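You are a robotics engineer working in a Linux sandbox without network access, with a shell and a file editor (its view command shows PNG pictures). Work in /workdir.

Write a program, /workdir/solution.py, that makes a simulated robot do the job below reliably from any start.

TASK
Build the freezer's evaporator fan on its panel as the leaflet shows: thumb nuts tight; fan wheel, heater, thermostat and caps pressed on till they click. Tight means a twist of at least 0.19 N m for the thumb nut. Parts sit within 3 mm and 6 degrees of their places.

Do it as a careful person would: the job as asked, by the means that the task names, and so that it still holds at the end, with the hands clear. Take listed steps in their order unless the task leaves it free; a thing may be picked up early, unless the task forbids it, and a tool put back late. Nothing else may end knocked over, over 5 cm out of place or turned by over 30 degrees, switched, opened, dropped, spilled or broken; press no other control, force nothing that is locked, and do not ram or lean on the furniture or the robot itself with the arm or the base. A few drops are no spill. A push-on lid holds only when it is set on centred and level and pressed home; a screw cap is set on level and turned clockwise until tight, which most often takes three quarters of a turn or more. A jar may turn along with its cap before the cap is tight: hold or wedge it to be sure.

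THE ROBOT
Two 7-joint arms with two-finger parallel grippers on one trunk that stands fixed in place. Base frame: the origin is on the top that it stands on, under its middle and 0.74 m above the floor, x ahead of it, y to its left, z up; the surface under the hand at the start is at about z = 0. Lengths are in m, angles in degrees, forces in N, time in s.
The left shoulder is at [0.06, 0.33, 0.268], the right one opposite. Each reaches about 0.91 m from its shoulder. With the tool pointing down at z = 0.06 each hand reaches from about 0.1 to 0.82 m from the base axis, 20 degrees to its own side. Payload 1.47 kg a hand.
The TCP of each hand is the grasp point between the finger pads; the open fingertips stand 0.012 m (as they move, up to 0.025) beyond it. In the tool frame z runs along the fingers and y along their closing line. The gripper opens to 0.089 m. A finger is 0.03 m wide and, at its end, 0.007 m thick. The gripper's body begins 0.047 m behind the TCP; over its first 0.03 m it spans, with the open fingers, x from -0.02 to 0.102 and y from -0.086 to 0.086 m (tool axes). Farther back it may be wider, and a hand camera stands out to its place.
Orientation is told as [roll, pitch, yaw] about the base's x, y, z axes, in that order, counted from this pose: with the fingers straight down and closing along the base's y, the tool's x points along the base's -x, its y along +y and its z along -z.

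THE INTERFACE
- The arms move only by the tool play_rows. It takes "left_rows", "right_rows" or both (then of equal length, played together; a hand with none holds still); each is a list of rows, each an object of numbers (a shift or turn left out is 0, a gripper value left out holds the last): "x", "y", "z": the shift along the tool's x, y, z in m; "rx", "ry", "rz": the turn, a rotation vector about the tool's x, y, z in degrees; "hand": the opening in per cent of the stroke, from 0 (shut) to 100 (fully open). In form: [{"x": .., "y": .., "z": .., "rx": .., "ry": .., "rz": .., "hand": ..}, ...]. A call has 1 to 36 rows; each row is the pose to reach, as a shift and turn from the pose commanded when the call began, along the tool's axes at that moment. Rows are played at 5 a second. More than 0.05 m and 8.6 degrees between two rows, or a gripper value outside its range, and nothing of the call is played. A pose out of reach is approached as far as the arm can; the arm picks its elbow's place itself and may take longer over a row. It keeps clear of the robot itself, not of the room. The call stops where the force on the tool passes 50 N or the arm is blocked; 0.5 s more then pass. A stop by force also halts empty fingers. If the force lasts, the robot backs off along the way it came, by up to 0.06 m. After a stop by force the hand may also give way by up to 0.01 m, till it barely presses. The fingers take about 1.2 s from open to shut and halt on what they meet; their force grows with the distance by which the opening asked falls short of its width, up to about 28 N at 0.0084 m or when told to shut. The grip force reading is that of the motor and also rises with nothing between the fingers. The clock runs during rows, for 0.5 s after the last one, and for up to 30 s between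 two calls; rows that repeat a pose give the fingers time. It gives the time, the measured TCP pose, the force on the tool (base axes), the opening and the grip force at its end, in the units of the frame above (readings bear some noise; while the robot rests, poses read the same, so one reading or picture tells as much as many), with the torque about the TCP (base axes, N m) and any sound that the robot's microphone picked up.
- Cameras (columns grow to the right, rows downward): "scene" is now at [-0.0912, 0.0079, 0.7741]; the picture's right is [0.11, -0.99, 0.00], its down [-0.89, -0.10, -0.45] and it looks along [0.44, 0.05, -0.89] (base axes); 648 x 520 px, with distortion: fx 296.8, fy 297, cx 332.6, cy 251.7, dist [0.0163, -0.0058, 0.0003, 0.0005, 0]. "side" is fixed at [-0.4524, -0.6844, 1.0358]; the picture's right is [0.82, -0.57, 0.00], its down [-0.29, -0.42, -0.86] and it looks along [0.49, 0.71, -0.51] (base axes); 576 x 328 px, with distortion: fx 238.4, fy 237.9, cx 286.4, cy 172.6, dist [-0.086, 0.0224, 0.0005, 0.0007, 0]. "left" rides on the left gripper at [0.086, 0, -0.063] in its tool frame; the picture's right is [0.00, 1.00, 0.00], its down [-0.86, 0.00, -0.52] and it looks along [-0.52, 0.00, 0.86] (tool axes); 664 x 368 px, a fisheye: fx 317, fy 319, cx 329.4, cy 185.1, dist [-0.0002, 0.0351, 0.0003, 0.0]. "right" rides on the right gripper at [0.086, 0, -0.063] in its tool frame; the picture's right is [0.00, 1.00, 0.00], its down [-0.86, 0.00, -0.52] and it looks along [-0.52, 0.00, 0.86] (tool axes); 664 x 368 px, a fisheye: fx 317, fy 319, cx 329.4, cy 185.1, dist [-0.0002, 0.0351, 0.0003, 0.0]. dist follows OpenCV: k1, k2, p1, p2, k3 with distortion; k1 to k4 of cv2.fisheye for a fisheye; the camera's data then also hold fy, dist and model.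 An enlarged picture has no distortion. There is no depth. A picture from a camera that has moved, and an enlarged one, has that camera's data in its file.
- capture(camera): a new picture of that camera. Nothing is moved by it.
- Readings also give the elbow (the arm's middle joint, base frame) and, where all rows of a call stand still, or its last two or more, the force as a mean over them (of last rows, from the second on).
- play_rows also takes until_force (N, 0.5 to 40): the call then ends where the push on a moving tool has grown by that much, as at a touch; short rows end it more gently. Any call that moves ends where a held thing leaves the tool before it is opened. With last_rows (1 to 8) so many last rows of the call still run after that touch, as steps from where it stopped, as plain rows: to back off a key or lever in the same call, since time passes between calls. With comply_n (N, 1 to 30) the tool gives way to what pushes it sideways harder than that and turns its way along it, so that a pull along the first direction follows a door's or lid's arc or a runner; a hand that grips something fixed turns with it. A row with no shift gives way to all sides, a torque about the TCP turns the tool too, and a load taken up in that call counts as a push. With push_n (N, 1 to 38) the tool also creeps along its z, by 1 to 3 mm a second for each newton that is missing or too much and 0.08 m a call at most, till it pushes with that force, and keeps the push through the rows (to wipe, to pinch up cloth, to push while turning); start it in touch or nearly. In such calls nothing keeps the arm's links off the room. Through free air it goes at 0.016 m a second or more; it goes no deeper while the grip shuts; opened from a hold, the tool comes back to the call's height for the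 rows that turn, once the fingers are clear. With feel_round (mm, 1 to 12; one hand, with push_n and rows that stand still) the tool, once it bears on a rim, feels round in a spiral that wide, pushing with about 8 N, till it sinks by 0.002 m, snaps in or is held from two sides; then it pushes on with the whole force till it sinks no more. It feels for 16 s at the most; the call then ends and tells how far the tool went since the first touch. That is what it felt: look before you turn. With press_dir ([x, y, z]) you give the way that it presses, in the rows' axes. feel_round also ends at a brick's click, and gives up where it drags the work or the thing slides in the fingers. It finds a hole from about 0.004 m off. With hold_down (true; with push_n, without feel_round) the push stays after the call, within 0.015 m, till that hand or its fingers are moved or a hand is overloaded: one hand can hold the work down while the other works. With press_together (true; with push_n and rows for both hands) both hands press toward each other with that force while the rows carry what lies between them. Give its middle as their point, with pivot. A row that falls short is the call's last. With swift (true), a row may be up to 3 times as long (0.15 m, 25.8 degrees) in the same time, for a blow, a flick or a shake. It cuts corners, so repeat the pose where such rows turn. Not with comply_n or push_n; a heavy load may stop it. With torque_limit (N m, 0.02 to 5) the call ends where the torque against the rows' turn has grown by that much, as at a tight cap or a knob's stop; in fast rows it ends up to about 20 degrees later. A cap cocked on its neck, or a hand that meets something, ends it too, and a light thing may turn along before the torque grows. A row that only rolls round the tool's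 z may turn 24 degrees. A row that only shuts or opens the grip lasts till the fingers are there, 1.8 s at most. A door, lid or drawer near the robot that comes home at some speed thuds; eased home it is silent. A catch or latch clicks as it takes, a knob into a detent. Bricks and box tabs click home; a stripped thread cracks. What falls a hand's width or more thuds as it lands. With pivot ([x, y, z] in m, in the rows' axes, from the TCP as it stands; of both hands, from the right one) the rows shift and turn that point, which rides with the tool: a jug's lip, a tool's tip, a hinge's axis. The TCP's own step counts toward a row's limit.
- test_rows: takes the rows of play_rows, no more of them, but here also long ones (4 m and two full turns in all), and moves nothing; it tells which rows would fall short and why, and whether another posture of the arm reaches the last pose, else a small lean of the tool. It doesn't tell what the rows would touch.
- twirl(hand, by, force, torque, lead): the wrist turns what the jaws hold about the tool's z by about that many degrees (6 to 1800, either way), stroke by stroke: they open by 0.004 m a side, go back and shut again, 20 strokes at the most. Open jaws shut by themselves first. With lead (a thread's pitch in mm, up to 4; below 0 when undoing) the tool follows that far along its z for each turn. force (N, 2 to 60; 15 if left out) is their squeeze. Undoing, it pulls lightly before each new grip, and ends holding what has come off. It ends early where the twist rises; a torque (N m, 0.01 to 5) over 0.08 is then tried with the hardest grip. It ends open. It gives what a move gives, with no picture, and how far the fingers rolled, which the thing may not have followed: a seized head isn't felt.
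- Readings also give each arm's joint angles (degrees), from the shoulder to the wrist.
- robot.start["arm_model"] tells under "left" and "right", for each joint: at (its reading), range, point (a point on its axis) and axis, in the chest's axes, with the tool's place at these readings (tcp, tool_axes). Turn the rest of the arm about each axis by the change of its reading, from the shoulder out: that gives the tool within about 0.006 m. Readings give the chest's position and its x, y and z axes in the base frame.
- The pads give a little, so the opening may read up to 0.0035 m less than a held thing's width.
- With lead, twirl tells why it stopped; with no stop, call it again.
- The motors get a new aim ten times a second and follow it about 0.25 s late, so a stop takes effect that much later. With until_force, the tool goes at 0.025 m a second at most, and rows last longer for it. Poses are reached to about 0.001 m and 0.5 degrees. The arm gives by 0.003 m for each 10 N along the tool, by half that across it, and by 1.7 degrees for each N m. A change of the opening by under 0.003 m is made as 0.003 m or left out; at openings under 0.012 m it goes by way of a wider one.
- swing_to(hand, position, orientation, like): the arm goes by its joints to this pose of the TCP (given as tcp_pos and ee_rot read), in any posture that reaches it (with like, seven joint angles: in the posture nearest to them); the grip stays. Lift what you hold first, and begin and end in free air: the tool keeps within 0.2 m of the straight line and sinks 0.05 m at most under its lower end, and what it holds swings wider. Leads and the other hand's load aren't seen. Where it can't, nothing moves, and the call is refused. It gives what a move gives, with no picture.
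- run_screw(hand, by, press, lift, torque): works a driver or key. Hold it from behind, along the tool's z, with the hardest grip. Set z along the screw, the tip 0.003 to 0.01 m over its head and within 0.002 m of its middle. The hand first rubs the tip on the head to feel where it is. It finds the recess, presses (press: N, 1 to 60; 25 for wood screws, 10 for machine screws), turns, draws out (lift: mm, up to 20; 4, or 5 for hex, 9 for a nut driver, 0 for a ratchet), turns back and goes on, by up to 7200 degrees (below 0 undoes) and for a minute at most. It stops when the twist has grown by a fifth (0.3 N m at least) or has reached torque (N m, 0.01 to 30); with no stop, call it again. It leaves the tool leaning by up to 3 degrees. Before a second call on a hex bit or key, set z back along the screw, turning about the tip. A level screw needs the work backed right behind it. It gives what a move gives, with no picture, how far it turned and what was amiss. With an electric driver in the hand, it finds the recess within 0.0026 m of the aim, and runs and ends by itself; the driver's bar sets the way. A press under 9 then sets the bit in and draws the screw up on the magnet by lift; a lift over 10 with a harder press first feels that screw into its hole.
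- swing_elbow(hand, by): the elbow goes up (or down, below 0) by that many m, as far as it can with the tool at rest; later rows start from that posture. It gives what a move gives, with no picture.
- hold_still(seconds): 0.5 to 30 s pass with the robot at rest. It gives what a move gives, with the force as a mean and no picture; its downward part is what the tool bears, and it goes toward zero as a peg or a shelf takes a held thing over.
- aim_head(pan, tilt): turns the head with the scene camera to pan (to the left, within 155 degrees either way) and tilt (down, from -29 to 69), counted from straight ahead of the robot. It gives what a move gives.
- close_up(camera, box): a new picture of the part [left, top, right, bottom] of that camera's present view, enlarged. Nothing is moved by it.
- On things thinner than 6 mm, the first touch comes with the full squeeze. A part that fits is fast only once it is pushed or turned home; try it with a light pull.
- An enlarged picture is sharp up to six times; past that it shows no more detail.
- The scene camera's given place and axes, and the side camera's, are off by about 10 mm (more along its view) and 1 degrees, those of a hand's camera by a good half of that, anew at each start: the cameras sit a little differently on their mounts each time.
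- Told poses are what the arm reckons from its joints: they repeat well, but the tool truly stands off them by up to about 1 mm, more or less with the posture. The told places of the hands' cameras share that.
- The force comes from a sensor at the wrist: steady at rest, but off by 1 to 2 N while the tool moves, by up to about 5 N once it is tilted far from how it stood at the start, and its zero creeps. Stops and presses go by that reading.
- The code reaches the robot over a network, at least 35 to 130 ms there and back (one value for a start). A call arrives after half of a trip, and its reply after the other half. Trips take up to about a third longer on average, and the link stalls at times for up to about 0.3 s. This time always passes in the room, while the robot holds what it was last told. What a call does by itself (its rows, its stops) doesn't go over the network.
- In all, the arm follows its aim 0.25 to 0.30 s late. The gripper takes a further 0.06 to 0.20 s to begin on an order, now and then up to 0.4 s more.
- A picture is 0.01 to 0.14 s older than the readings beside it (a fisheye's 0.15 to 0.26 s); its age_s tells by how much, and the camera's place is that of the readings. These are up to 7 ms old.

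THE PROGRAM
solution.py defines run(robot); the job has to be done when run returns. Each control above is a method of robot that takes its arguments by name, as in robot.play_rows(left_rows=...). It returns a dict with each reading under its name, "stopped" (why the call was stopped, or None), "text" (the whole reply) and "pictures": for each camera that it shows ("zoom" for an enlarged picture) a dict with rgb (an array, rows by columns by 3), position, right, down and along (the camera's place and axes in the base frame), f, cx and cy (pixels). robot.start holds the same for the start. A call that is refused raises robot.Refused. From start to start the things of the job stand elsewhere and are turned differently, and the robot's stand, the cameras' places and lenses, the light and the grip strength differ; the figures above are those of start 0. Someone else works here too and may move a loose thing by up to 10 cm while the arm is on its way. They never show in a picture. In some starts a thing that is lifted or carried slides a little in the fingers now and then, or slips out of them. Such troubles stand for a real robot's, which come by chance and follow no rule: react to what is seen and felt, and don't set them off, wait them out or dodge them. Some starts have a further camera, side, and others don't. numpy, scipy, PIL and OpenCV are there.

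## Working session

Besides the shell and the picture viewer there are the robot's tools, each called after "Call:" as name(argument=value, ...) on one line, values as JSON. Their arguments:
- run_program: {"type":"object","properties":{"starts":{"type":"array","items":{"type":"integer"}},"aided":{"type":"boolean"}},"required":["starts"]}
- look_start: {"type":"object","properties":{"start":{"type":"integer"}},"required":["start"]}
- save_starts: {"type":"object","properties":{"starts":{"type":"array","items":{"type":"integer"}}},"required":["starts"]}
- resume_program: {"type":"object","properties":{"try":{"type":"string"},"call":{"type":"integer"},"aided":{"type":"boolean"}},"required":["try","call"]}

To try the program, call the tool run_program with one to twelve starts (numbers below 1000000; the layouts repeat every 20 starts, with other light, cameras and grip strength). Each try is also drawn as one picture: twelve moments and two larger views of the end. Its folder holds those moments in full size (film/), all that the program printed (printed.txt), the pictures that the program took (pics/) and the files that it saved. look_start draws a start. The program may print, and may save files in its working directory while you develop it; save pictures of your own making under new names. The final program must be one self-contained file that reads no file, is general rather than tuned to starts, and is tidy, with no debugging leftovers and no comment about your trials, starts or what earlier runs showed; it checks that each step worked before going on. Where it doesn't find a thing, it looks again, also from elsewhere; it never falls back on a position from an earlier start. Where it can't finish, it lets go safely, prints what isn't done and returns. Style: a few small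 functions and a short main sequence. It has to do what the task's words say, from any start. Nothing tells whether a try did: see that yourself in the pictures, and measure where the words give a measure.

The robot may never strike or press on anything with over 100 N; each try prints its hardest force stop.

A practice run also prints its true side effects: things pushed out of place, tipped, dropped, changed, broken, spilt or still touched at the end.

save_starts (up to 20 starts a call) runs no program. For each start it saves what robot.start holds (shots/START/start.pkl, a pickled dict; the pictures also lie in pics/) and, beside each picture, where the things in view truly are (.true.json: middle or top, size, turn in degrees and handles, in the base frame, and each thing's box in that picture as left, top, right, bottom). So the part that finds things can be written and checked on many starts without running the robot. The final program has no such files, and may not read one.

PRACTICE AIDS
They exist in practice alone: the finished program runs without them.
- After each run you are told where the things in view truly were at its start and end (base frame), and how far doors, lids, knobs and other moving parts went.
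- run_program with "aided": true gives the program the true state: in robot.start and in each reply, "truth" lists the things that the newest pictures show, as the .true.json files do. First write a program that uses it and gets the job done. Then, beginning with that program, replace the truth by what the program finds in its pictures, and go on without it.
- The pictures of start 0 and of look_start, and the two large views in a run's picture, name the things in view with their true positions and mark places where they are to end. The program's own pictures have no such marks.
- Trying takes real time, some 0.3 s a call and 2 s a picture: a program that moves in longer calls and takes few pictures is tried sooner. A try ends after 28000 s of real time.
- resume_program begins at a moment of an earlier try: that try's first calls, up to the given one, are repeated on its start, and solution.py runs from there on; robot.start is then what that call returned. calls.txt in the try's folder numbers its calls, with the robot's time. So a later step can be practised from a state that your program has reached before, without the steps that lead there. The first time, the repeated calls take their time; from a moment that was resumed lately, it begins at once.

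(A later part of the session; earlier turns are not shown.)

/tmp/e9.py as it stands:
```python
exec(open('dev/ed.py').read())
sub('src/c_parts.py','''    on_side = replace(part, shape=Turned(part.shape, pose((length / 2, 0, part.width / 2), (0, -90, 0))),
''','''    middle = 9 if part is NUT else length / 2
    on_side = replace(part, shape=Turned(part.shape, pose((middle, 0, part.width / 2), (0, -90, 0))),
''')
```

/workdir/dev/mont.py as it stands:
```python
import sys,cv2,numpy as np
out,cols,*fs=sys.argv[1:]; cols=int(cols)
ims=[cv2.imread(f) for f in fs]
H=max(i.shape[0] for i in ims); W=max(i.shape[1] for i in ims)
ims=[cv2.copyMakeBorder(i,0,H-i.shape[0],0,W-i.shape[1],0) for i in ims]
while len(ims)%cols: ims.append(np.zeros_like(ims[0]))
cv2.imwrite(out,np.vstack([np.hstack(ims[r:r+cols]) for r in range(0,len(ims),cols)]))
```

```bash
cd /workdir; cat dev/e9.py; cat dev/lg.sh; cat dev/res.py; sh dev/lg.sh 036_start41 280 445 200 | cut -c1-220 | head -220
```

```text
_run, _ready, _step, _seated, _print, _loose, _slide = run, get_ready, do_step, measure_seated, print, fit_loose, slide_on
def print(*a, **k):
    if "file" not in k: say("PRINT", *a); a = (f"[{DBG['calls']}]",) + a
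    _print(*a, **k)
def get_ready(hands, bench):
    if STATE: return load_state(STATE, bench, hands)
    DBG["fits"] = False; _ready(hands, bench); DBG["fits"] = True
    say("mounts", [as_vector(h.mount @ inverse(MOUNT)) for h in hands], as_vector(bench.panel), [p.name for p in bench.missing()])
def do_step(hands, bench, step):
    k = [i for i, s in enumerate(STEPS) if s is step][0]
    if k < len(bench.done) or k >= LAST: return
    say("=====", k, step.part.name); keep(k); _step(hands, bench, step)
def measure_seated(hand, bench, step, seat, *a):
    off = _seated(hand, bench, step, seat, *a)
    if off is None: return say("SEATED", step.part.name, "none")
    c = (inverse(bench.panel @ seat) @ hand.pose)[:3, :3]
    say("SEATED", step.part.name, as_vector(off), "tool", c.T @ off[:3, 3]); return off
def slide_on(hand, bench, step, seat):
    try: _slide(hand, bench, step, seat)
    finally: hand.part and say("HEIGHT", step.part.name, round(height(hand, bench) - seat[2, 3], 2))
_sightings = sightings
def sightings(view, bench, part, tiles):
    seen = list(_sightings(view, bench, part, tiles))
    if seen: say("SEEN", part.name, "lean", part.lean, "period", part.period, *[f"{s:.2f}@{np.round(t.pose[:3, 3])}" for s, t in seen[:6]])
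    return seen
_arrive = arrive
def arrive(hand, goals, gap, solids, *a):
    k = _arrive(hand, goals, gap, solids, *a); say("CROWD", round(crowding(goals[k], gap, solids))); return k
LAST = 20
def run(robot):
    try: _run(Spy(robot))
    except Exception as e:
        import traceback; say("CRASH", traceback.format_exc()); _print("CRASH", repr(e)[:150])
    finally: _flush(); say("END", f"cpu {time.process_time():.0f}")
#!/bin/sh
# lg.sh run from to : compact log between call numbers
awk -v a=$2 -v b=$3 '{n=substr($1,2)+0; if(n>=a&&n<=b) print}' /workdir/runs/$1/log.txt | sed 's/  */ /g; s/play_rows //; s/ [0-9]*s\]/]/; s/\[ /[/g; s/{.until_force.: \([0-9]*\)}/uf\1/; s/stopped in row \([0-9]*\) ([a-z]* hand):/r\1/; s/PANEL_DETAILS/P/; s/left //; s/right //' | cut -c1-${4:-150}
import sys,pickle,base64,zlib,subprocess
f,*exp=sys.argv[1:]
s=pickle.load(open(f,'rb')); s=s.get('state',s)
subprocess.run(['sh','dev/mk.sh',*exp])
open('solution.py','a').write('\nSTATE = pickle.loads(zlib.decompress(base64.b64decode(%r)))\n'%base64.b64encode(zlib.compress(pickle.dumps(s))))
print('call',s['calls'],'done',s['done'])
[280] uf6 [167.6 32. 104.8] [-0.1, 0.4, 24.0] F [0.0, -0.1, -0.1] gap 38.9 
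[281] twirl {'by': 720, 'force': 15, 'torque': 0.28, 'lead': 1.5} [167.8 32. 104.6] [-0.2, -0.2, 19.4] F [-0.3, -0.2, 0.0] gap 35.9 fingers rolled: 1.0 strokes: 2 stopped: the twist at the wrist rose 
[282] fit P 0.74/321 [212.22 42.3 0.21 0.01 -0.01 13.12] d [0.34 0.07 0.09 0.05 -0.03 -0.03]
[283] fit thumb nut 0.98/280 [167.55 31.98 76.94 -0.06 0.3 23.12] d [0.14 0.15 -0.26 -0.13 0.29 0. ]
[283] SEATED thumb nut [0.18 0.08 -0.26 -0.01 0.32 -0. ] tool [-0.18 0.09 0.26]
[284] [167.9 32.5 245.3] [-0.3, -0.2, 19.4] F [-0.4, -0.3, -0.1] gap 35.9 
[284] ===== 7 thumb nut
[285] swing_to [316.6 443.8 245.2] [0.1, -0.1, -89.7] F [-0.1, -0.3, 0.1] gap 35.9 [-24 -39 0 148 0 71 66]
[286] CROWD 0
[288] [316.7 443.5 245.1] [0.1, -0.1, -89.9] F [-0.1, -0.4, 0.1] gap 35.9 
[289] [316.6 442.9 71.9] [0.0, -0.1, -89.9] F [-0.2, 0.1, 0.4] gap 35.9 
[290] fit thumb nut 0.97/282 [316.86 442.34 3.51 -0.01 -0.04 -0. ] d [-0.47 -0.34 -0.13 -0.01 -0.04 -0. ]
[291] uf6 [316.4 442.1 31.4] [0.0, -0.1, -89.9] F [-0.3, 0.0, 0.0] gap 35.9 
[292] [316.4 442.1 31.5] [0.1, -0.1, -89.9] F [-0.1, -0.4, 0.0] gap 25.5 
[293] fit thumb nut 1.00/279 [316.63 442.28 3.78 0.16 0.07 -0. ] d [-0.23 -0.05 0.27 0.17 0.11 -0. ]
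[294] uf9 [316.7 442. 50.9] [0.1, -0.1, -89.9] F [0.0, -0.3, -0.3] gap 25.5 
[295] [316.5 442.5 234.1] [0.2, 0.0, -89.9] F [-0.3, -0.5, -0.1] gap 0.0 r5 the held thing left the tool
[295] PRINT thumb nut: the part slipped out of the fingers
[296] [316.9 442.6 245.1] [0.1, 0.0, -89.9] F [-0.2, -0.4, -0.1] gap 0.0 
[297] SEEN thumb nut lean -20 period 360 0.57@[290. 456. 4.]
[298] swing_to [287.6 451.5 244.7] [0.2, 0.0, -114.4] F [0.0, -0.2, 0.0] gap 0.0 [-28 -45 0 151 0 74 38]
[299] CROWD 51
[301] [287.7 451.5 244.5] [0.2, 0.0, -114.3] F [-0.3, -0.4, 0.2] gap 22.9 
[302] [286.8 450.8 70. ] [0.0, 0.0, -113.7] F [-0.4, -0.3, 0.1] gap 22.9 
[303] fit thumb nut~ 0.74/266 [288.55 454.47 3.26 0.02 0.09 -24.12] d [-0.54 -1.3 -0.22 0.04 0.09 -0.33]
[303] fit thumb nut 0.26/294 [291.8 469.09 3.88 -0.01 0. 0. ] d [-0.29 -0.18 -0.12 -0.01 0. 0. ]
[303] fit thumb nut 0.29/278 [284.52 450.72 3.25 -0.01 0.02 0. ] d [-0.06 -0.54 -0.75 -0.01 0.02 0. ]
[303] fit thumb nut 0.19/281 [295.17 452.63 1.98 0.01 -0.01 0. ] d [0.08 -1.64 -2.02 0.01 -0.01 0. ]
[303] fit thumb nut 0.23/267 [292.35 445.65 1.83 0.02 0.02 -0. ] d [-1.23 -1.11 -2.17 0.02 0.02 -0. ]
[303] fit thumb nut~ 0.86/269 [287.8 452.78 3.74 0.02 0.1 -24.19] d [0.21 0.02 -0.26 0.04 0.09 -0.66]
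[303] fit thumb nut~ 0.25/410 [285.55 453.65 4.3 -0.01 0.01 58.72] d [-2.04 0.88 0.3 -0.02 0. -7.75]
[303] fit thumb nut~ 0.66/367 [287.66 452.74 4.27 0.33 -0.08 155.47] d [0.07 -0.03 0.27 0.1 0.22 -1. ]
[303] fit thumb nut~ 0.26/276 [284.58 451.46 1.61 -0.03 -0.02 -118.25] d [-3. -1.3 -2.39 -0.02 0.01 -4.72]
[303] fit thumb nut~ 0.28/377 [297.6 449.14 2.28 -0.02 0. 157.94] d [-0.49 -0.62 -1.72 -0.01 -0.02 2.64]
[303] fit thumb nut~ 0.11/253 [299.01 448.1 3.84 -0. -0. -117.63] d [0.93 -1.67 -0.16 -0. 0. -2.93]
[303] fit thumb nut~ 0.30/318 [298.61 451.11 3.53 -0.01 -0.04 -20.62] d [0.53 1.35 -0.47 -0.01 -0.04 4.08]
[303] fit thumb nut~ 0.11/389 [300.18 449.1 3.62 -0. 0. 70.31] d [2.09 -0.66 -0.38 -0. -0. 5.02]
[303] fit thumb nut~ 0.26/53 [291.16 423.82 4.65 0. -0. -3.99] d [0.57 -3.44 0.65 0. -0. 6.6 ]
[303] fit thumb nut~ 0.09/211 [291.2 427.05 3.98 -0. 0. 72.14] d [0.62 -0.21 -0.02 -0. 0. -7.28]
[303] fit thumb nut~ 0.15/132 [291.82 426.26 4.11 -0.01 -0. 172.97] d [1.23 -1. 0.11 0. -0. 3.56]
[303] fit thumb nut~ 0.07/126 [290.73 426.7 4.16 0. -0. -113.79] d [0.14 -0.56 0.16 -0. -0. -13.2 ]
[303] fit thumb nut~ 0.29/136 [267.45 433.21 4.73 0.02 -0.01 155.09] d [-2.14 -3.06 0.73 0.01 0.01 -0.2 ]
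[303] fit thumb nut~ 0.05/155 [271.96 434.66 4.29 -0. 0. -106.87] d [2.38 -1.6 0.29 0. 0. 7.84]
[303] fit thumb nut~ 0.17/297 [267.92 434.25 4.28 0.01 0.03 -24.88] d [-1.66 -2.01 0.28 0.01 0.02 -0.18]
[303] fit thumb nut~ 0.09/221 [268.18 438.14 3.69 -0. 0. 67.17] d [-1.4 1.88 -0.31 -0. 0. 1.88]
[303] SEEN thumb nut lean -20 period 360 0.86@[288. 453. 4.] 0.66@[288. 453. 4.]
[303] fit thumb nut~ 0.23/425 [290.96 453.55 5.29 0.01 -0.01 0. ] d [0.37 0.78 1.29 0.01 -0.01 0. ]
[303] fit thumb nut~ 0.28/418 [297.14 467.42 4.32 -0.01 -0.01 -0. ] d [0.55 1.16 0.32 -0.01 -0.01 -0. ]
[303] fit thumb nut~ 0.19/386 [279.41 473.9 3.22 -0.01 -0. -0. ] d [-0.68 0.14 -0.78 -0.01 -0. -0. ]
[303] fit thumb nut~ 0.06/160 [294.73 420.62 3.73 -0. -0. -0. ] d [1.15 0.86 -0.27 -0. -0. -0. ]
[303] PRINT thumb nut: the part lies otherwise than it seemed
[304] [286.6 451. 244.8] [0.0, 0.0, -113.7] F [-0.7, -0.2, 0.0] gap 22.9 
[305] swing_to [285.5 448.5 245. ] [0.0, 0.0, -114.2] F [-0.4, 0.0, 0.0] gap 22.9 [-28 -45 0 151 0 74 38]
[306] CROWD 26
[308] [285.5 448.5 244.9] [0.0, 0.0, -114.2] F [-0.5, 0.0, 0.0] gap 22.9 
[309] [285.2 448.1 70.4] [-0.1, -0.1, -114.8] F [-0.8, -0.1, 0.1] gap 22.9 
[310] fit thumb nut~ 0.84/258 [287.51 452.4 3.53 0.02 0.1 -24.14] d [-0.37 -0.56 -0.12 0. 0. 0.74]
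[310] fit thumb nut 0.28/279 [284.17 450.57 3.11 -0. 0.01 0. ] d [-0.7 -0.89 -0.89 -0. 0.01 0. ]
[310] fit thumb nut 0.32/281 [291.44 465.35 3.26 0.01 0. -0. ] d [-0.93 -1.11 -0.74 0.01 0. -0. ]
[310] fit thumb nut 0.21/275 [291.98 445.78 2.01 0.02 0.01 -0. ] d [-0.4 -1.18 -1.99 0.02 0.01 -0. ]
[310] fit thumb nut 0.31/231 [276.01 469.64 3.62 0.02 0. -0. ] d [-1.37 0.17 -0.38 0.02 0. -0. ]
[310] fit thumb nut~ 0.84/259 [287.53 452.37 3.49 0. 0.02 -24.1 ] d [-0.35 -0.6 -0.51 0.01 0.02 -0.57]
[310] fit thumb nut~ 0.24/413 [285.78 454.08 5.24 -0.01 0.03 55.32] d [-2.09 1.12 1.24 -0.02 0.02 -11.15]
[310] fit thumb nut~ 0.65/284 [287.63 452.68 3.8 0.11 -0.02 155.86] d [-0.25 -0.28 -0.2 0.03 0.07 -0.61]
[310] fit thumb nut~ 0.28/282 [284.87 452.82 3.51 0.01 -0. -119.44] d [-3.01 -0.15 -0.49 0. -0. -5.91]
[310] fit thumb nut~ 0.28/390 [297.38 449.18 2.43 -0.06 0.01 157.47] d [0.51 0.72 -1.57 -0.02 -0.04 2.17]
[310] fit thumb nut~ 0.14/267 [295.55 448.42 4.71 -0.01 -0. -111.52] d [-1.33 -0.04 0.71 -0.01 0. 3.19]
[310] fit thumb nut~ 0.32/325 [297.71 449.43 3.47 -0.01 -0.05 -21.43] d [0.83 0.97 -0.53 -0.02 -0.05 3.27]
[310] fit thumb nut~ 0.13/391 [298.06 446.83 3.6 -0. 0. 63.72] d [1.18 -1.63 -0.4 -0. -0. -1.57]
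[310] fit thumb nut~ 0.41/404 [303.58 453.16 3.08 -0.13 0.02 157.8 ] d [0.7 0.2 -0.92 -0.04 -0.09 2.51]
[310] fit thumb nut~ 0.09/247 [304.84 452.61 3.74 -0. -0. -109.64] d [1.96 -0.35 -0.26 -0. 0. 5.07]
[310] fit thumb nut~ 0.20/344 [305.09 457.52 1.91 -0. -0.01 -22.78] d [2.22 4.55 -2.09 -0.01 -0.01 1.92]
[310] fit thumb nut~ 0.11/411 [302.4 452.69 3.66 -0. 0. 68.12] d [-0.48 -0.27 -0.34 -0. 0. 2.82]
[310] fit thumb nut~ 0.16/73 [289.15 422.37 4.02 -0. -0. -9.35] d [1.27 -0.59 0.02 -0. -0. 1.23]
[310] fit thumb nut~ 0.03/211 [289.24 423.56 3.78 -0. 0. 75.01] d [1.36 0.59 -0.22 -0. 0. -4.4 ]
[310] fit thumb nut~ 0.18/185 [288.81 425.22 3.51 -0.02 0.01 162.57] d [0.94 2.25 -0.49 -0.01 -0.01 -6.84]
[310] fit thumb nut~ 0.06/139 [287.85 423.61 3.88 -0. 0. -99.45] d [-0.02 0.65 -0.12 -0. 0. 1.13]
[310] SEEN thumb nut lean -20 period 360 0.80@[288. 452. 3.] 0.61@[288. 453. 4.]
[310] fit thumb nut~ 0.25/427 [291.24 455. 6.26 -0.01 -0.01 -0. ] d [0.37 0.54 2.26 -0.01 -0.01 -0. ]
[310] fit thumb nut~ 0.21/373 [278.71 473.47 4.01 -0. -0. -0. ] d [-0.16 1. 0.01 -0. -0. -0. ]
[310] fit thumb nut~ 0.18/348 [288.85 473.8 2.58 0.01 0. -0. ] d [-0.53 -1.67 -1.42 0.01 0. -0. ]
[310] fit thumb nut~ 0.04/137 [298.33 423.08 3.91 -0. -0. -0. ] d [-0.04 0.11 -0.09 -0. -0. -0. ]
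[311] uf6 [285.3 447.7 30.4] [0.0, -0.1, -114.2] F [-0.5, 0.2, 0.3] gap 22.9 
[312] [285.4 447.8 30.5] [0.0, -0.1, -114.2] F [-0.2, 0.2, 0.7] gap 14.1 
[313] fit thumb nut~ 0.35/280 [284.74 445.96 3.32 -2.66 1.73 -16.8 ] d [-2.76 -6.45 -0.21 -2.27 2.14 7.34]
[314] [285.4 447.7 30.4] [0.0, -0.1, -114.2] F [-0.6, 0.1, 0.2] gap 19.6 
[315] [285.2 447.7 55.5] [0.0, 0.0, -114.2] F [-0.5, 0.0, 0.1] gap 19.6 
[315] PRINT thumb nut: the fingers missed the part
[316] [285.6 447.4 244.3] [0.0, 0.0, -114.2] F [-0.4, 0.0, 0.0] gap 19.6 
[318] [285.7 447.5 245.4] [0.0, -0.1, -114.2] F [-0.5, 0.0, -0.1] gap 34.4 
[319] swing_to [257. 52.5 244.8] [-0.1, -0.2, 143.1] F [-0.5, -0.1, 0.2] gap 34.4 [53 -26 2 139 1 67 17]
[320] CROWD 20
[321] fit P 0.82/579 [211.91 42.28 0.16 -0.05 -0.02 13.04] d [0.15 -0.06 0.71 -0.02 -0.03 0.01]
[322] [256.2 52.8 141.4] [0.0, 0.0, 143.2] F [-0.5, -0.1, 0.2] gap 34.4 
[323] uf5 [256.4 52.5 129.9] [0.0, 0.0, 143.2] F [-0.4, 0.0, 0.3] gap 34.4 
[324] fit P 0.83/431 [211.59 42.28 0.12 -0.04 0.02 13.14] d [-0.31 0. -0.04 0.01 0.05 0.1 ]
[325] fit thumb nut 0.22/283 [257.33 51.81 77.42 -3.22 -2.08 143.14] d [0.93 -0.98 0.32 0.76 -2.83 0.04]
[325] fit thumb nut 0.27/299 [254.51 52.34 90.97 -1.67 -13.11 142.58] d [-1.9 -0.45 4.86 9.09 -4.37 -0.1 ]
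[325] SEATED thumb nut none
[325] PRINT thumb nut: the part is not on its seat
[326] [256.6 52.7 245.1] [0.0, 0.1, 143.2] F [-0.6, 0.2, 0.0] gap 34.4 
[328] swing_to [329.9 330.4 245.3] [0.0, 0.1, 90.2] F [-0.8, -0.3, 0.0] gap 34.4 [1 -42 -1 149 -1 72 -89]
[329] SEEN thumb nut lean -20 period 360 0.56@[287. 453. 4.] 0.55@[286. 453. 4.]
[330] swing_to [239.5 520.7 299.9] [0.0, 0.0, -179.7] F [-0.8, -0.3, 0.3] gap 34.4 [-48 -44 1 141 1 82 -47]
[330] PRINT thumb nut: the arm can't get there
[331] swing_to [284.6 449.1 245. ] [-0.1, 0.2, -116.2] F [-0.7, 0.1, 0.2] gap 34.4 [-28 -46 0 152 0 74 36]
[332] CROWD 36
[334] [284.4 449.2 245. ] [-0.1, 0.2, -116.3] F [-0.9, 0.1, 0.2] gap 22.6 
[335] [283.5 447.3 71.2] [-0.1, -0.2, -114.8] F [-0.6, -0.1, 0.1] gap 22.6 
[336] fit thumb nut~ 0.64/288 [285.91 453.29 4.66 0.12 -0.03 155.34] d [0.11 0.92 0.67 0.04 0.08 0.06]
[336] fit thumb nut 0.28/278 [282.74 451.8 3.46 -0. 0.01 0. ] d [-0.06 -0.58 -0.54 -0. 0.01 0. ]
[336] fit thumb nut 0.24/280 [290.02 446.07 0.97 0.01 0. 0. ] d [-0.28 -1.8 -3.03 0.01 0. 0. ]
[336] fit thumb nut 0.30/276 [289.22 464.66 3.22 -0.01 -0. -0. ] d [0.41 -1.22 -0.78 -0.01 -0. -0. ]
[336] fit thumb nut 0.21/277 [293.1 452.9 1.96 0.01 -0. 0. ] d [-0.2 -0.98 -2.04 0.01 -0. 0. ]
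[336] fit thumb nut~ 0.84/262 [286.03 453.31 3.67 0. 0.01 -24.35] d [0.22 0.94 -0.33 0. 0.01 -0.82]
[336] fit thumb nut~ 0.24/409 [286.02 450.82 2.23 0. -0.01 62.21] d [0.22 -1.55 -1.77 0. -0. -4.26]
[336] fit thumb nut~ 0.64/288 [285.91 453.29 4.64 0.12 -0.03 155.35] d [0.11 0.92 0.64 0.04 0.08 -1.13]
[336] fit thumb nut~ 0.27/282 [282.96 452.91 2.68 -0.01 -0.01 -119.17] d [-2.85 0.54 -1.32 -0.01 0. -5.64]
[336] fit thumb nut~ 0.41/405 [302.48 455.06 2.67 -0.14 0.02 158.04] d [0.18 -0.31 -1.33 -0.04 -0.09 2.74]
[336] fit thumb nut~ 0.09/296 [301.91 455.56 3.66 -0. 0. -115.67] d [-0.39 0.18 -0.34 -0. 0. -0.96]
[336] fit thumb nut~ 0.20/344 [304.15 459.53 2. -0. -0.02 -22.93] d [1.85 4.15 -2. -0.01 -0.01 1.78]
[336] fit thumb nut~ 0.11/390 [302.61 455.12 4.13 0. 0. 65.36] d [0.31 -0.25 0.13 -0. 0. 0.07]
[336] fit thumb nut~ 0.30/392 [295.19 448.1 2.4 -0.09 0.02 157.41] d [0.38 0.23 -1.6 -0.02 -0.06 2.12]
[336] fit thumb nut~ 0.17/271 [293.17 448.36 4.09 0. -0. -119.5 ] d [-1.63 0.48 0.09 0. -0. -4.8 ]
[336] fit thumb nut~ 0.35/314 [294.16 445.33 4.15 -0.02 -0.1 -22.7 ] d [-0.64 -2.55 0.15 -0.04 -0.09 2.01]
[336] fit thumb nut~ 0.14/396 [296.55 447.28 4.6 0.01 -0.01 64.67] d [1.75 -0.6 0.6 0.01 -0. -0.62]
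[336] fit thumb nut~ 0.00/0 [251.3 432.87 4. 0. 0. -36.47] d [0. 0. 0. 0. 0. 0.]
[336] fit thumb nut~ 0.00/43 [251.3 432.87 4. 0. 0. 53.53] d [0. 0. 0. 0. 0. 0.]
[336] fit thumb nut~ 0.00/0 [251.3 432.87 4. 0. 0. 143.53] d [0. 0. 0. 0. 0. -0.]
[336] fit thumb nut~ 0.00/43 [251.3 432.87 4. -0. -0. -126.47] d [0. 0. 0. 0. 0. 0.]
[336] SEEN thumb nut lean -20 period 360 0.72@[286. 453. 4.] 0.52@[286. 453. 5.]
[336] fit thumb nut~ 0.25/425 [289.09 453.8 4.29 0.01 -0. 0. ] d [0.28 -0.07 0.29 0.01 -0. 0. ]
[336] fit thumb nut~ 0.17/387 [274.81 470.01 2.97 0. 0. -0. ] d [-0.49 -0.36 -1.03 0. 0. -0. ]
[336] PRINT thumb nut: the part lies otherwise than it seemed
[337] [283.4 447.3 244.5] [0.0, -0.1, -114.8] F [-0.7, -0.1, 0.3] gap 22.6 
[338] swing_to [284.2 448.8 244.7] [0.0, -0.1, -114.3] F [-1.0, -0.1, 0.2] gap 22.6 [-28 -46 0 151 0 74 38]
[339] CROWD 33
[341] [284.1 448.8 244.7] [0.0, -0.1, -114.3] F [-0.9, -0.4, 0.2] gap 22.6 
[342] [284.1 448.9 70.7] [0.0, 0.0, -115.3] F [-0.8, -0.2, 0.1] gap 22.6 
[343] fit thumb nut~ 0.83/263 [285.89 453.13 3.33 0. 0.01 -24.37] d [-0.39 -0.48 -0.29 0. 0. 0.76]
[343] fit thumb nut 0.27/281 [282.93 453. 4.64 -0.01 -0.01 -0. ] d [-0.35 -0.61 0.64 -0.01 -0.01 -0. ]
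[343] fit thumb nut 0.31/280 [289.68 465.81 3.43 0. 0. -0. ] d [0.4 -1.3 -0.57 0. 0. -0. ]
[343] fit thumb nut 0.20/276 [293.87 454.26 4.46 0. -0. 0. ] d [0.09 -0.86 0.46 0. -0. 0. ]
[343] fit thumb nut 0.21/277 [289.82 445.84 0.87 0.02 -0. 0. ] d [-0.96 -1.78 -3.13 0.02 -0. 0. ]
[343] fit thumb nut~ 0.83/265 [285.89 453.14 3.33 0. 0.01 -24.37] d [-0.39 -0.48 -0.67 0. 0.01 -0.84]
[343] fit thumb nut~ 0.24/410 [284.11 454.38 4.53 0. -0.01 52.83] d [-2.17 0.76 0.53 0.01 -0.01 -13.64]
[343] fit thumb nut~ 0.66/271 [286.01 453.45 3.59 0.05 -0.01 155.6 ] d [-0.27 -0.17 -0.41 0.01 0.03 -0.87]
[343] fit thumb nut~ 0.27/282 [283.03 453.26 2.92 -0.03 -0.02 -119.92] d [-3.25 -0.36 -1.08 -0.02 0.01 -6.39]
[343] fit thumb nut~ 0.31/396 [295.86 450.39 3.1 -0.04 0.01 157.04] d [0.58 1.27 -0.9 -0.01 -0.02 1.75]
[343] fit thumb nut~ 0.14/269 [293.78 449.41 4.85 -0.01 -0. -113. ] d [-1.5 0.3 0.85 -0. 0. 1.71]
[343] fit thumb nut~ 0.37/325 [295.88 449.87 3.27 -0.01 -0.07 -22.08] d [0.6 0.75 -0.73 -0.03 -0.07 2.62]
[343] fit thumb nut~ 0.15/392 [296.92 447.41 3.13 -0. 0. 66.96] d [1.64 -1.7 -0.87 -0. 0. 1.66]
[343] fit thumb nut~ 0.18/73 [287.16 423.41 3.98 -0. -0. -10.61] d [0.88 -0.21 -0.02 -0. -0. -0.03]
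[343] fit thumb nut~ 0.03/214 [286.98 424.26 3.84 0. -0. 72.2 ] d [0.7 0.64 -0.16 0. 0. -7.21]
[343] fit thumb nut~ 0.11/122 [287.16 423.4 3.98 -0. 0. 169.36] d [0.88 -0.21 -0.02 -0. -0. -0.05]
[343] fit thumb nut~ 0.02/139 [285.95 424.12 3.93 0. -0. -101.22] d [-0.33 0.51 -0.07 -0. -0. -0.63]
[343] fit thumb nut~ 0.33/412 [277.32 459.17 3.53 0.02 0.08 -26.12] d [0.04 1.05 -0.47 0.04 0.07 -2.59]
[343] fit thumb nut~ 0.13/392 [274.84 459.03 3.75 -0. 0. 62.76] d [-2.44 0.91 -0.25 -0. -0. -3.71]
[343] fit thumb nut~ 0.42/316 [275.84 456.44 3.91 0.22 -0.06 153.77] d [-1.44 -1.68 -0.09 0.07 0.15 -2.7 ]
[343] fit thumb nut~ 0.13/270 [278.23 457.64 4.13 -0.01 -0. -117.24] d [0.95 -0.47 0.13 -0.01 0.01 -3.71]
[343] SEEN thumb nut lean -20 period 360 0.67@[286. 453. 3.] 0.50@[286. 453. 4.]
[343] fit thumb nut~ 0.25/428 [289.85 456.55 6.8 -0.02 0.01 0. ] d [0.57 1.43 2.8 -0.02 0.01 0. ]
[343] fit thumb nut~ 0.21/397 [282.99 473.55 4.35 0. 0.01 -0. ] d [-0.29 0.43 0.35 0. 0.01 -0. ]
[343] fit thumb nut~ 0.03/149 [296.23 423.99 3.96 -0. 0. 0. ] d [-0.54 0.38 -0.04 -0. 0. 0. ]
[344] uf6 [283.7 448.5 30.4] [0.0, 0.0, -114.3] F [-0.8, -0.3, 0.4] gap 22.6 
[345] [283.7 448.5 30.3] [0.0, 0.0, -114.3] F [-0.9, -0.2, 0.4] gap 14.1 
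[346] fit thumb nut~ 0.27/322 [284.16 448.34 3.4 -0.3 0.4 -19.36] d [-1.73 -4.79 0.08 -0.21 0.44 5.02]
[347] [283.7 448.5 30.3] [0.0, 0.0, -114.3] F [-0.7, -0.4, 0.1] gap 19.6 
[348] [283.8 448.3 55.4] [0.0, 0.0, -114.3] F [-0.5, -0.2, 0.0] gap 19.6 
[348] PRINT thumb nut: the fingers missed the part
[349] [283.8 448.4 245.3] [0.0, 0.0, -114.3] F [-0.6, -0.2, 0.0] gap 19.6 
[351] [283.9 448.5 245.2] [0.0, 0.0, -114.3] F [-0.5, -0.3, -0.2] gap 34.4 
[352] swing_to [256.2 52.2 245. ] [0.1, -0.1, 143.2] F [-0.5, -0.2, 0.4] gap 34.4 [53 -26 1 139 1 67 17]
[353] CROWD 20
[354] fit P 0.81/581 [211.62 41.92 -0.23 -0.05 -0.02 13.01] d [0.15 -0.06 0.69 -0.02 -0.04 0. ]
[355] [256.6 52.5 140.5] [0.1, 0.1, 142.8] F [-0.6, -0.3, 0.2] gap 34.4 
[356] uf5 [256.9 52.2 129.8] [0.1, 0.2, 142.8] F [-0.7, -0.4, 0.2] gap 34.4 
[357] fit P 0.86/418 [211.89 42.27 0.01 -0.08 -0.01 13.06] d [0.26 0.35 0.24 -0.03 0.01 0.05]
[358] fit thumb nut 0.22/282 [257.15 52.1 76.31 -3.79 -1.91 143.06] d [0.48 -0.66 -0.7 0.54 -3.17 0.05]
[358] fit thumb nut 0.26/305 [256.13 50.7 92.31 -15.03 14.3 140.84] d [-0.54 -2.06 6.29 -13.93 -7.42 -1.07]
[358] SEATED thumb nut none
[358] PRINT thumb nut: the part is not on its seat
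[359] [256.4 52.5 245. ] [0.1, 0.2, 142.8] F [-0.7, -0.3, 0.0] gap 34.4 
[361] swing_to [329.7 330. 245.1] [0.1, 0.2, 90.1] F [-0.7, -0.1, 0.2] gap 34.4 [1 -42 -1 149 -1 72 -89]
[363] swing_to [329.8 460.4 245.2] [0.1, 0.2, 90.1] F [0.0, -0.1, 0.3] gap 34.4 [-24 -35 -2 145 -1 70 -115]
[365] swing_to [329.8 199.3 245.1] [0.0, 0.0, 90.0] F [-0.3, -0.3, 0.2] gap 34.4 [26 -35 0 145 0 70 -64]
[367] swing_to [420.6 330.3 245.2] [0.0, -0.1, 180.0] F [-0.3, -0.3, 0.0] gap 34.4 [0 -22 0 136 0 66 0]
[368] SEEN thumb nut lean -20 period 360 0.54@[285. 453. 4.]
[369] swing_to [282.3 449.1 244.9] [0.0, 0.0, -115.8] F [-0.3, 0.0, -0.2] gap 34.4 [-28 -46 0 152 0 74 36]
[370] CROWD 37
[372] [282.3 449.1 244.8] [0.1, 0.1, -115.8] F [-0.2, 0.1, -0.1] gap 22.6 
[373] [281.5 449.9 70.9] [-0.1, 0.1, -114.8] F [-0.3, 0.0, 0.4] gap 22.6 
[374] fit thumb nut~ 0.80/251 [284.09 454.21 3.58 0. 0.02 -24.59] d [0.23 -0.42 -0.04 0.01 0.02 0.08]
[374] fit thumb nut 0.26/275 [280.73 452.23 2.82 -0. 0.02 0. ] d [-0.13 -0.91 -1.18 -0. 0.02 0. ]
[374] fit thumb nut 0.27/273 [288.78 469.43 5.52 -0.03 -0. 0. ] d [0.41 1.3 1.52 -0.03 -0. 0. ]
[374] fit thumb nut 0.21/275 [288.12 447.07 1.41 0.01 -0.01 0. ] d [-0.25 -1.57 -2.59 0.01 -0.01 0. ]
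[374] fit thumb nut 0.22/276 [291.49 454.45 3.17 0. 0.01 -0. ] d [0.12 -0.18 -0.83 0. 0.01 -0. ]
[374] fit thumb nut~ 0.80/251 [284.1 454.21 3.59 0. 0.02 -24.6 ] d [-1.27 -1.92 -0.41 0.01 0.02 -1.07]
[374] fit thumb nut~ 0.25/412 [285.28 456.07 4.14 -0. 0.01 62.62] d [-0.09 -0.06 0.14 -0.01 0.01 -3.85]
[374] fit thumb nut~ 0.66/308 [284.21 454.57 3.8 0.13 -0.03 155.4 ] d [-1.16 -1.56 -0.2 0.04 0.09 -1.07]
[374] fit thumb nut~ 0.22/283 [285.37 457.5 5.45 0.02 0.01 -117.07] d [0.01 1.37 1.45 0.01 -0.01 -3.54]
[374] fit thumb nut~ 0.27/382 [293.2 448.83 3.72 -0.1 0.02 157.13] d [0.34 0.2 -0.28 -0.03 -0.07 1.84]
[374] fit thumb nut~ 0.16/265 [291.42 449.37 4.04 -0.01 -0.01 -116.67] d [-1.44 0.74 0.04 -0.01 0. -1.96]
[374] fit thumb nut~ 0.33/295 [292.29 446.11 4.24 -0.01 -0.08 -22.56] d [-0.58 -2.52 0.24 -0.03 -0.07 2.14]
[374] fit thumb nut~ 0.15/387 [294.97 447.27 3.55 -0. 0. 68.57] d [2.11 -1.36 -0.45 -0. 0. 3.27]
[374] fit thumb nut~ 0.40/405 [300.89 456.76 3.96 -0.11 0.02 157.97] d [0.52 0.63 -0.04 -0.03 -0.08 2.68]
[374] fit thumb nut~ 0.08/270 [300.65 456.49 4.39 -0. -0. -115.58] d [0.29 0.35 0.39 -0. -0. -0.87]
[374] fit thumb nut~ 0.22/345 [302.17 460.72 2.2 -0. -0.01 -22.32] d [1.8 4.59 -1.8 -0. -0.01 2.38]
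[374] fit thumb nut~ 0.09/386 [300.44 456.31 3.6 -0. -0. 68.29] d [0.07 0.18 -0.4 -0. -0. 3. ]
[374] fit thumb nut~ 0.48/430 [274.99 459.18 3.57 0.06 0.26 -25.8 ] d [0.13 1.55 -0.43 0.12 0.24 -2.27]
[374] fit thumb nut~ 0.12/389 [273.59 457.52 3.83 -0. 0. 72.63] d [-1.28 -0.11 -0.17 -0. 0. 6.16]
[374] fit thumb nut~ 0.52/317 [273.96 456.99 3.75 0.31 -0.08 154.27] d [-0.91 -0.64 -0.25 0.1 0.21 -2.2 ]
[374] fit thumb nut~ 0.15/266 [275.98 456.26 3.73 0. 0. -110.92] d [1.12 -1.37 -0.27 0. 0. 2.61]
[374] SEEN thumb nut lean -20 period 360 0.60@[284. 454. 4.]
[374] fit thumb nut~ 0.21/428 [287.3 455.09 5.06 0. -0. 0. ] d [0.43 0.46 1.06 0. -0. 0. ]
[374] fit thumb nut~ 0.23/369 [274.29 473.65 2.85 0. -0. 0. ] d [-0.58 -0.48 -1.15 0. -0. 0. ]
[374] fit thumb nut~ 0.06/134 [294.46 424.37 4.02 -0. 0. 0. ] d [0.09 -0.26 0.02 -0. 0. 0. ]
[375] uf6 [281.7 449.7 30.3] [-0.1, 0.1, -114.8] F [-0.2, -0.2, -0.1] gap 22.6 
[376] [281.7 449.7 30.4] [-0.1, 0.1, -114.8] F [-0.4, 0.1, 0.2] gap 14.1 
[377] fit thumb nut~ 0.27/322 [282.18 449.79 3.13 -0.38 0.49 -19.86] d [-1.91 -4.42 -0.45 -0.27 0.54 4.73]
```

```bash
cd /workdir; ls runs/036_start41 | tr '\n' ' ' | cut -c1-1500; python3 dev/mont.py viz/a.png 3 runs/036_start41/v0297.jpg runs/036_start41/v0310.jpg runs/036_start41/v0313.jpg runs/036_start41/v0329.jpg runs/036_start41/v0346.jpg runs/036_start41/v0368.jpg; cat dev/e10.py; cat dev/mk.sh; ls dev
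```

```text
calls.txt film film.png log.txt pics printed.txt s_0.pkl s_1.pkl s_2.pkl s_3.pkl s_4.pkl s_5.pkl s_6.pkl s_7.pkl solution.py v0003.jpg v0003.pkl v0005.jpg v0005.pkl v0007.jpg v0007.pkl v0009.jpg v0009.pkl v0011.jpg v0011.pkl v0013.jpg v0013.pkl v0016.jpg v0016.pkl v0018.jpg v0018.pkl v0020.jpg v0020.pkl v0022.jpg v0022.pkl v0024.jpg v0024.pkl v0027.jpg v0027.pkl v0030.jpg v0030.pkl v0033.jpg v0033.pkl v0038.jpg v0038.pkl v0039.jpg v0039.pkl v0041.jpg v0041.pkl v0042.jpg v0042.pkl v0044.jpg v0044.pkl v0045.jpg v0045.pkl v0052.jpg v0052.pkl v0053.jpg v0053.pkl v0057.jpg v0057.pkl v0060.jpg v0060.pkl v0063.jpg v0063.pkl v0068.jpg v0068.pkl v0069.jpg v0069.pkl v0071.jpg v0071.pkl v0072.jpg v0072.pkl v0074.jpg v0074.pkl v0075.jpg v0075.pkl v0082.jpg v0082.pkl v0083.jpg v0083.pkl v0087.jpg v0087.pkl v0090.jpg v0090.pkl v0093.jpg v0093.pkl v0098.jpg v0098.pkl v0099.jpg v0099.pkl v0101.jpg v0101.pkl v0102.jpg v0102.pkl v0105.jpg v0105.pkl v0106.jpg v0106.pkl v0112.jpg v0112.pkl v0113.jpg v0113.pkl v0117.jpg v0117.pkl v0120.jpg v0120.pkl v0123.jpg v0123.pkl v0128.jpg v0128.pkl v0129.jpg v0129.pkl v0131.jpg v0131.pkl v0132.jpg v0132.pkl v0134.jpg v0134.pkl v0135.jpg v0135.pkl v0142.jpg v0142.pkl v0143.jpg v0143.pkl v0147.jpg v0147.pkl v0150.jpg v0150.pkl v0153.jpg v0153.pkl v0158.jpg v0158.pkl v0159.jpg v0159.pkl v0161.jpg v0161.pkl v0162.jpg v0162.pkl v0165.jpg v0165.pkl v0166.jpg v0166.pkl v0171.jpg v0171.pkl v0174.jpg v0174.pkl v0175.jpg v0175.pkl v0184.jpg v0184.pkl v0187.jpg v0187

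PLAN = [(0, 160, 45), (3, 190, 0), (2, 130, 55), (6, 130, 55), (16, 130, 45), (9, 130, 55), (11, 130, 55)]
def experiment(robot):
    hands, bench = [Hand(robot, "left"), Hand(robot, "right")], Bench()
    get_ready(hands, bench)
    for k, z, lean in PLAN:
        step = STEPS[k]; part = step.part; say("=====", k, part.name); keep(k)
        try:
            for _ in range(3):
                thing = locate(hands, bench, part); hand = call_up(hands, min(hands, key=lambda h: h.reach(thing.pose)))
                try: take(hand, bench, thing); break
                except Setback as s: print(part.name, s); clear(hand, bench); survey(hand, bench)
            before = list(bench.loose)
            T = hand.pose; hand.move(raised(T, z - T[2, 3]) @ pose(turn=(0, -lean, 0)))
            hand.part = None; hand.open(part.width + 10); withdraw(hand); hover(hand, *T[:2, 3])
            bench.upset.add(part.name); survey(hand, bench); keep(f"{k}d")
            for go in range(8):
                for x, y, yaw in sorted(LOOKOUTS, key=lambda place: hands[place[1] < 100].parked):
                    if part in bench.missing() and hover(call_up(hands, hands[y < 100]), x, y, CARRY, yaw): survey(hands[y < 100], bench)
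                new = [t for t in bench.known(part) if t not in before]
                print("EXP", part.name, go, [(t.part.lean, t.part.period, np.round(t.pose[:3, 3]).tolist(), round(tilt_of(t.pose))) for t in new])
                if not new: break
                thing = max(new, key=lambda t: t.part is not part); hand = call_up(hands, min(hands, key=lambda h: h.reach(thing.pose)))
                if thing.part is part:
                    if part.large:
                        try: take(hand, bench, thing); put_down(hand, bench)
                        except Setback as s: print(part.name, s); clear(hand, bench); survey(hand, bench); continue
                    break
                attempt(hand, bench, step, thing)
        except Trouble as t: print("EXP trouble", t); [clear(h, bench) for h in hands]
    for h in hands: park(h)
_run = experiment
cd /workdir; cat src/[a-z]_*.py dev/debug.py "$@" > solution.py
Ts.pkl
base.py
debug.py
e1.py
e10.py
e2.py
e3.py
e4.py
e5.py
e6.py
e7.py
e8.py
e9.py
ed.py
fitmotor.py
fitpanel.py
fitpanel2.py
fitparts.py
fitparts2.py
h0.py
kin.py
kin_.py
lg.sh
lib.py
mk.sh
mont.py
motor.pkl
reach.py
res.py
sq2.py
squash.py
src_v1
src_v2
src_v3
src_v4
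src_v5
src_v6
src_v7
stats.py
sw.py
th.pkl
th2.pkl
th3.pkl
tri.py
```

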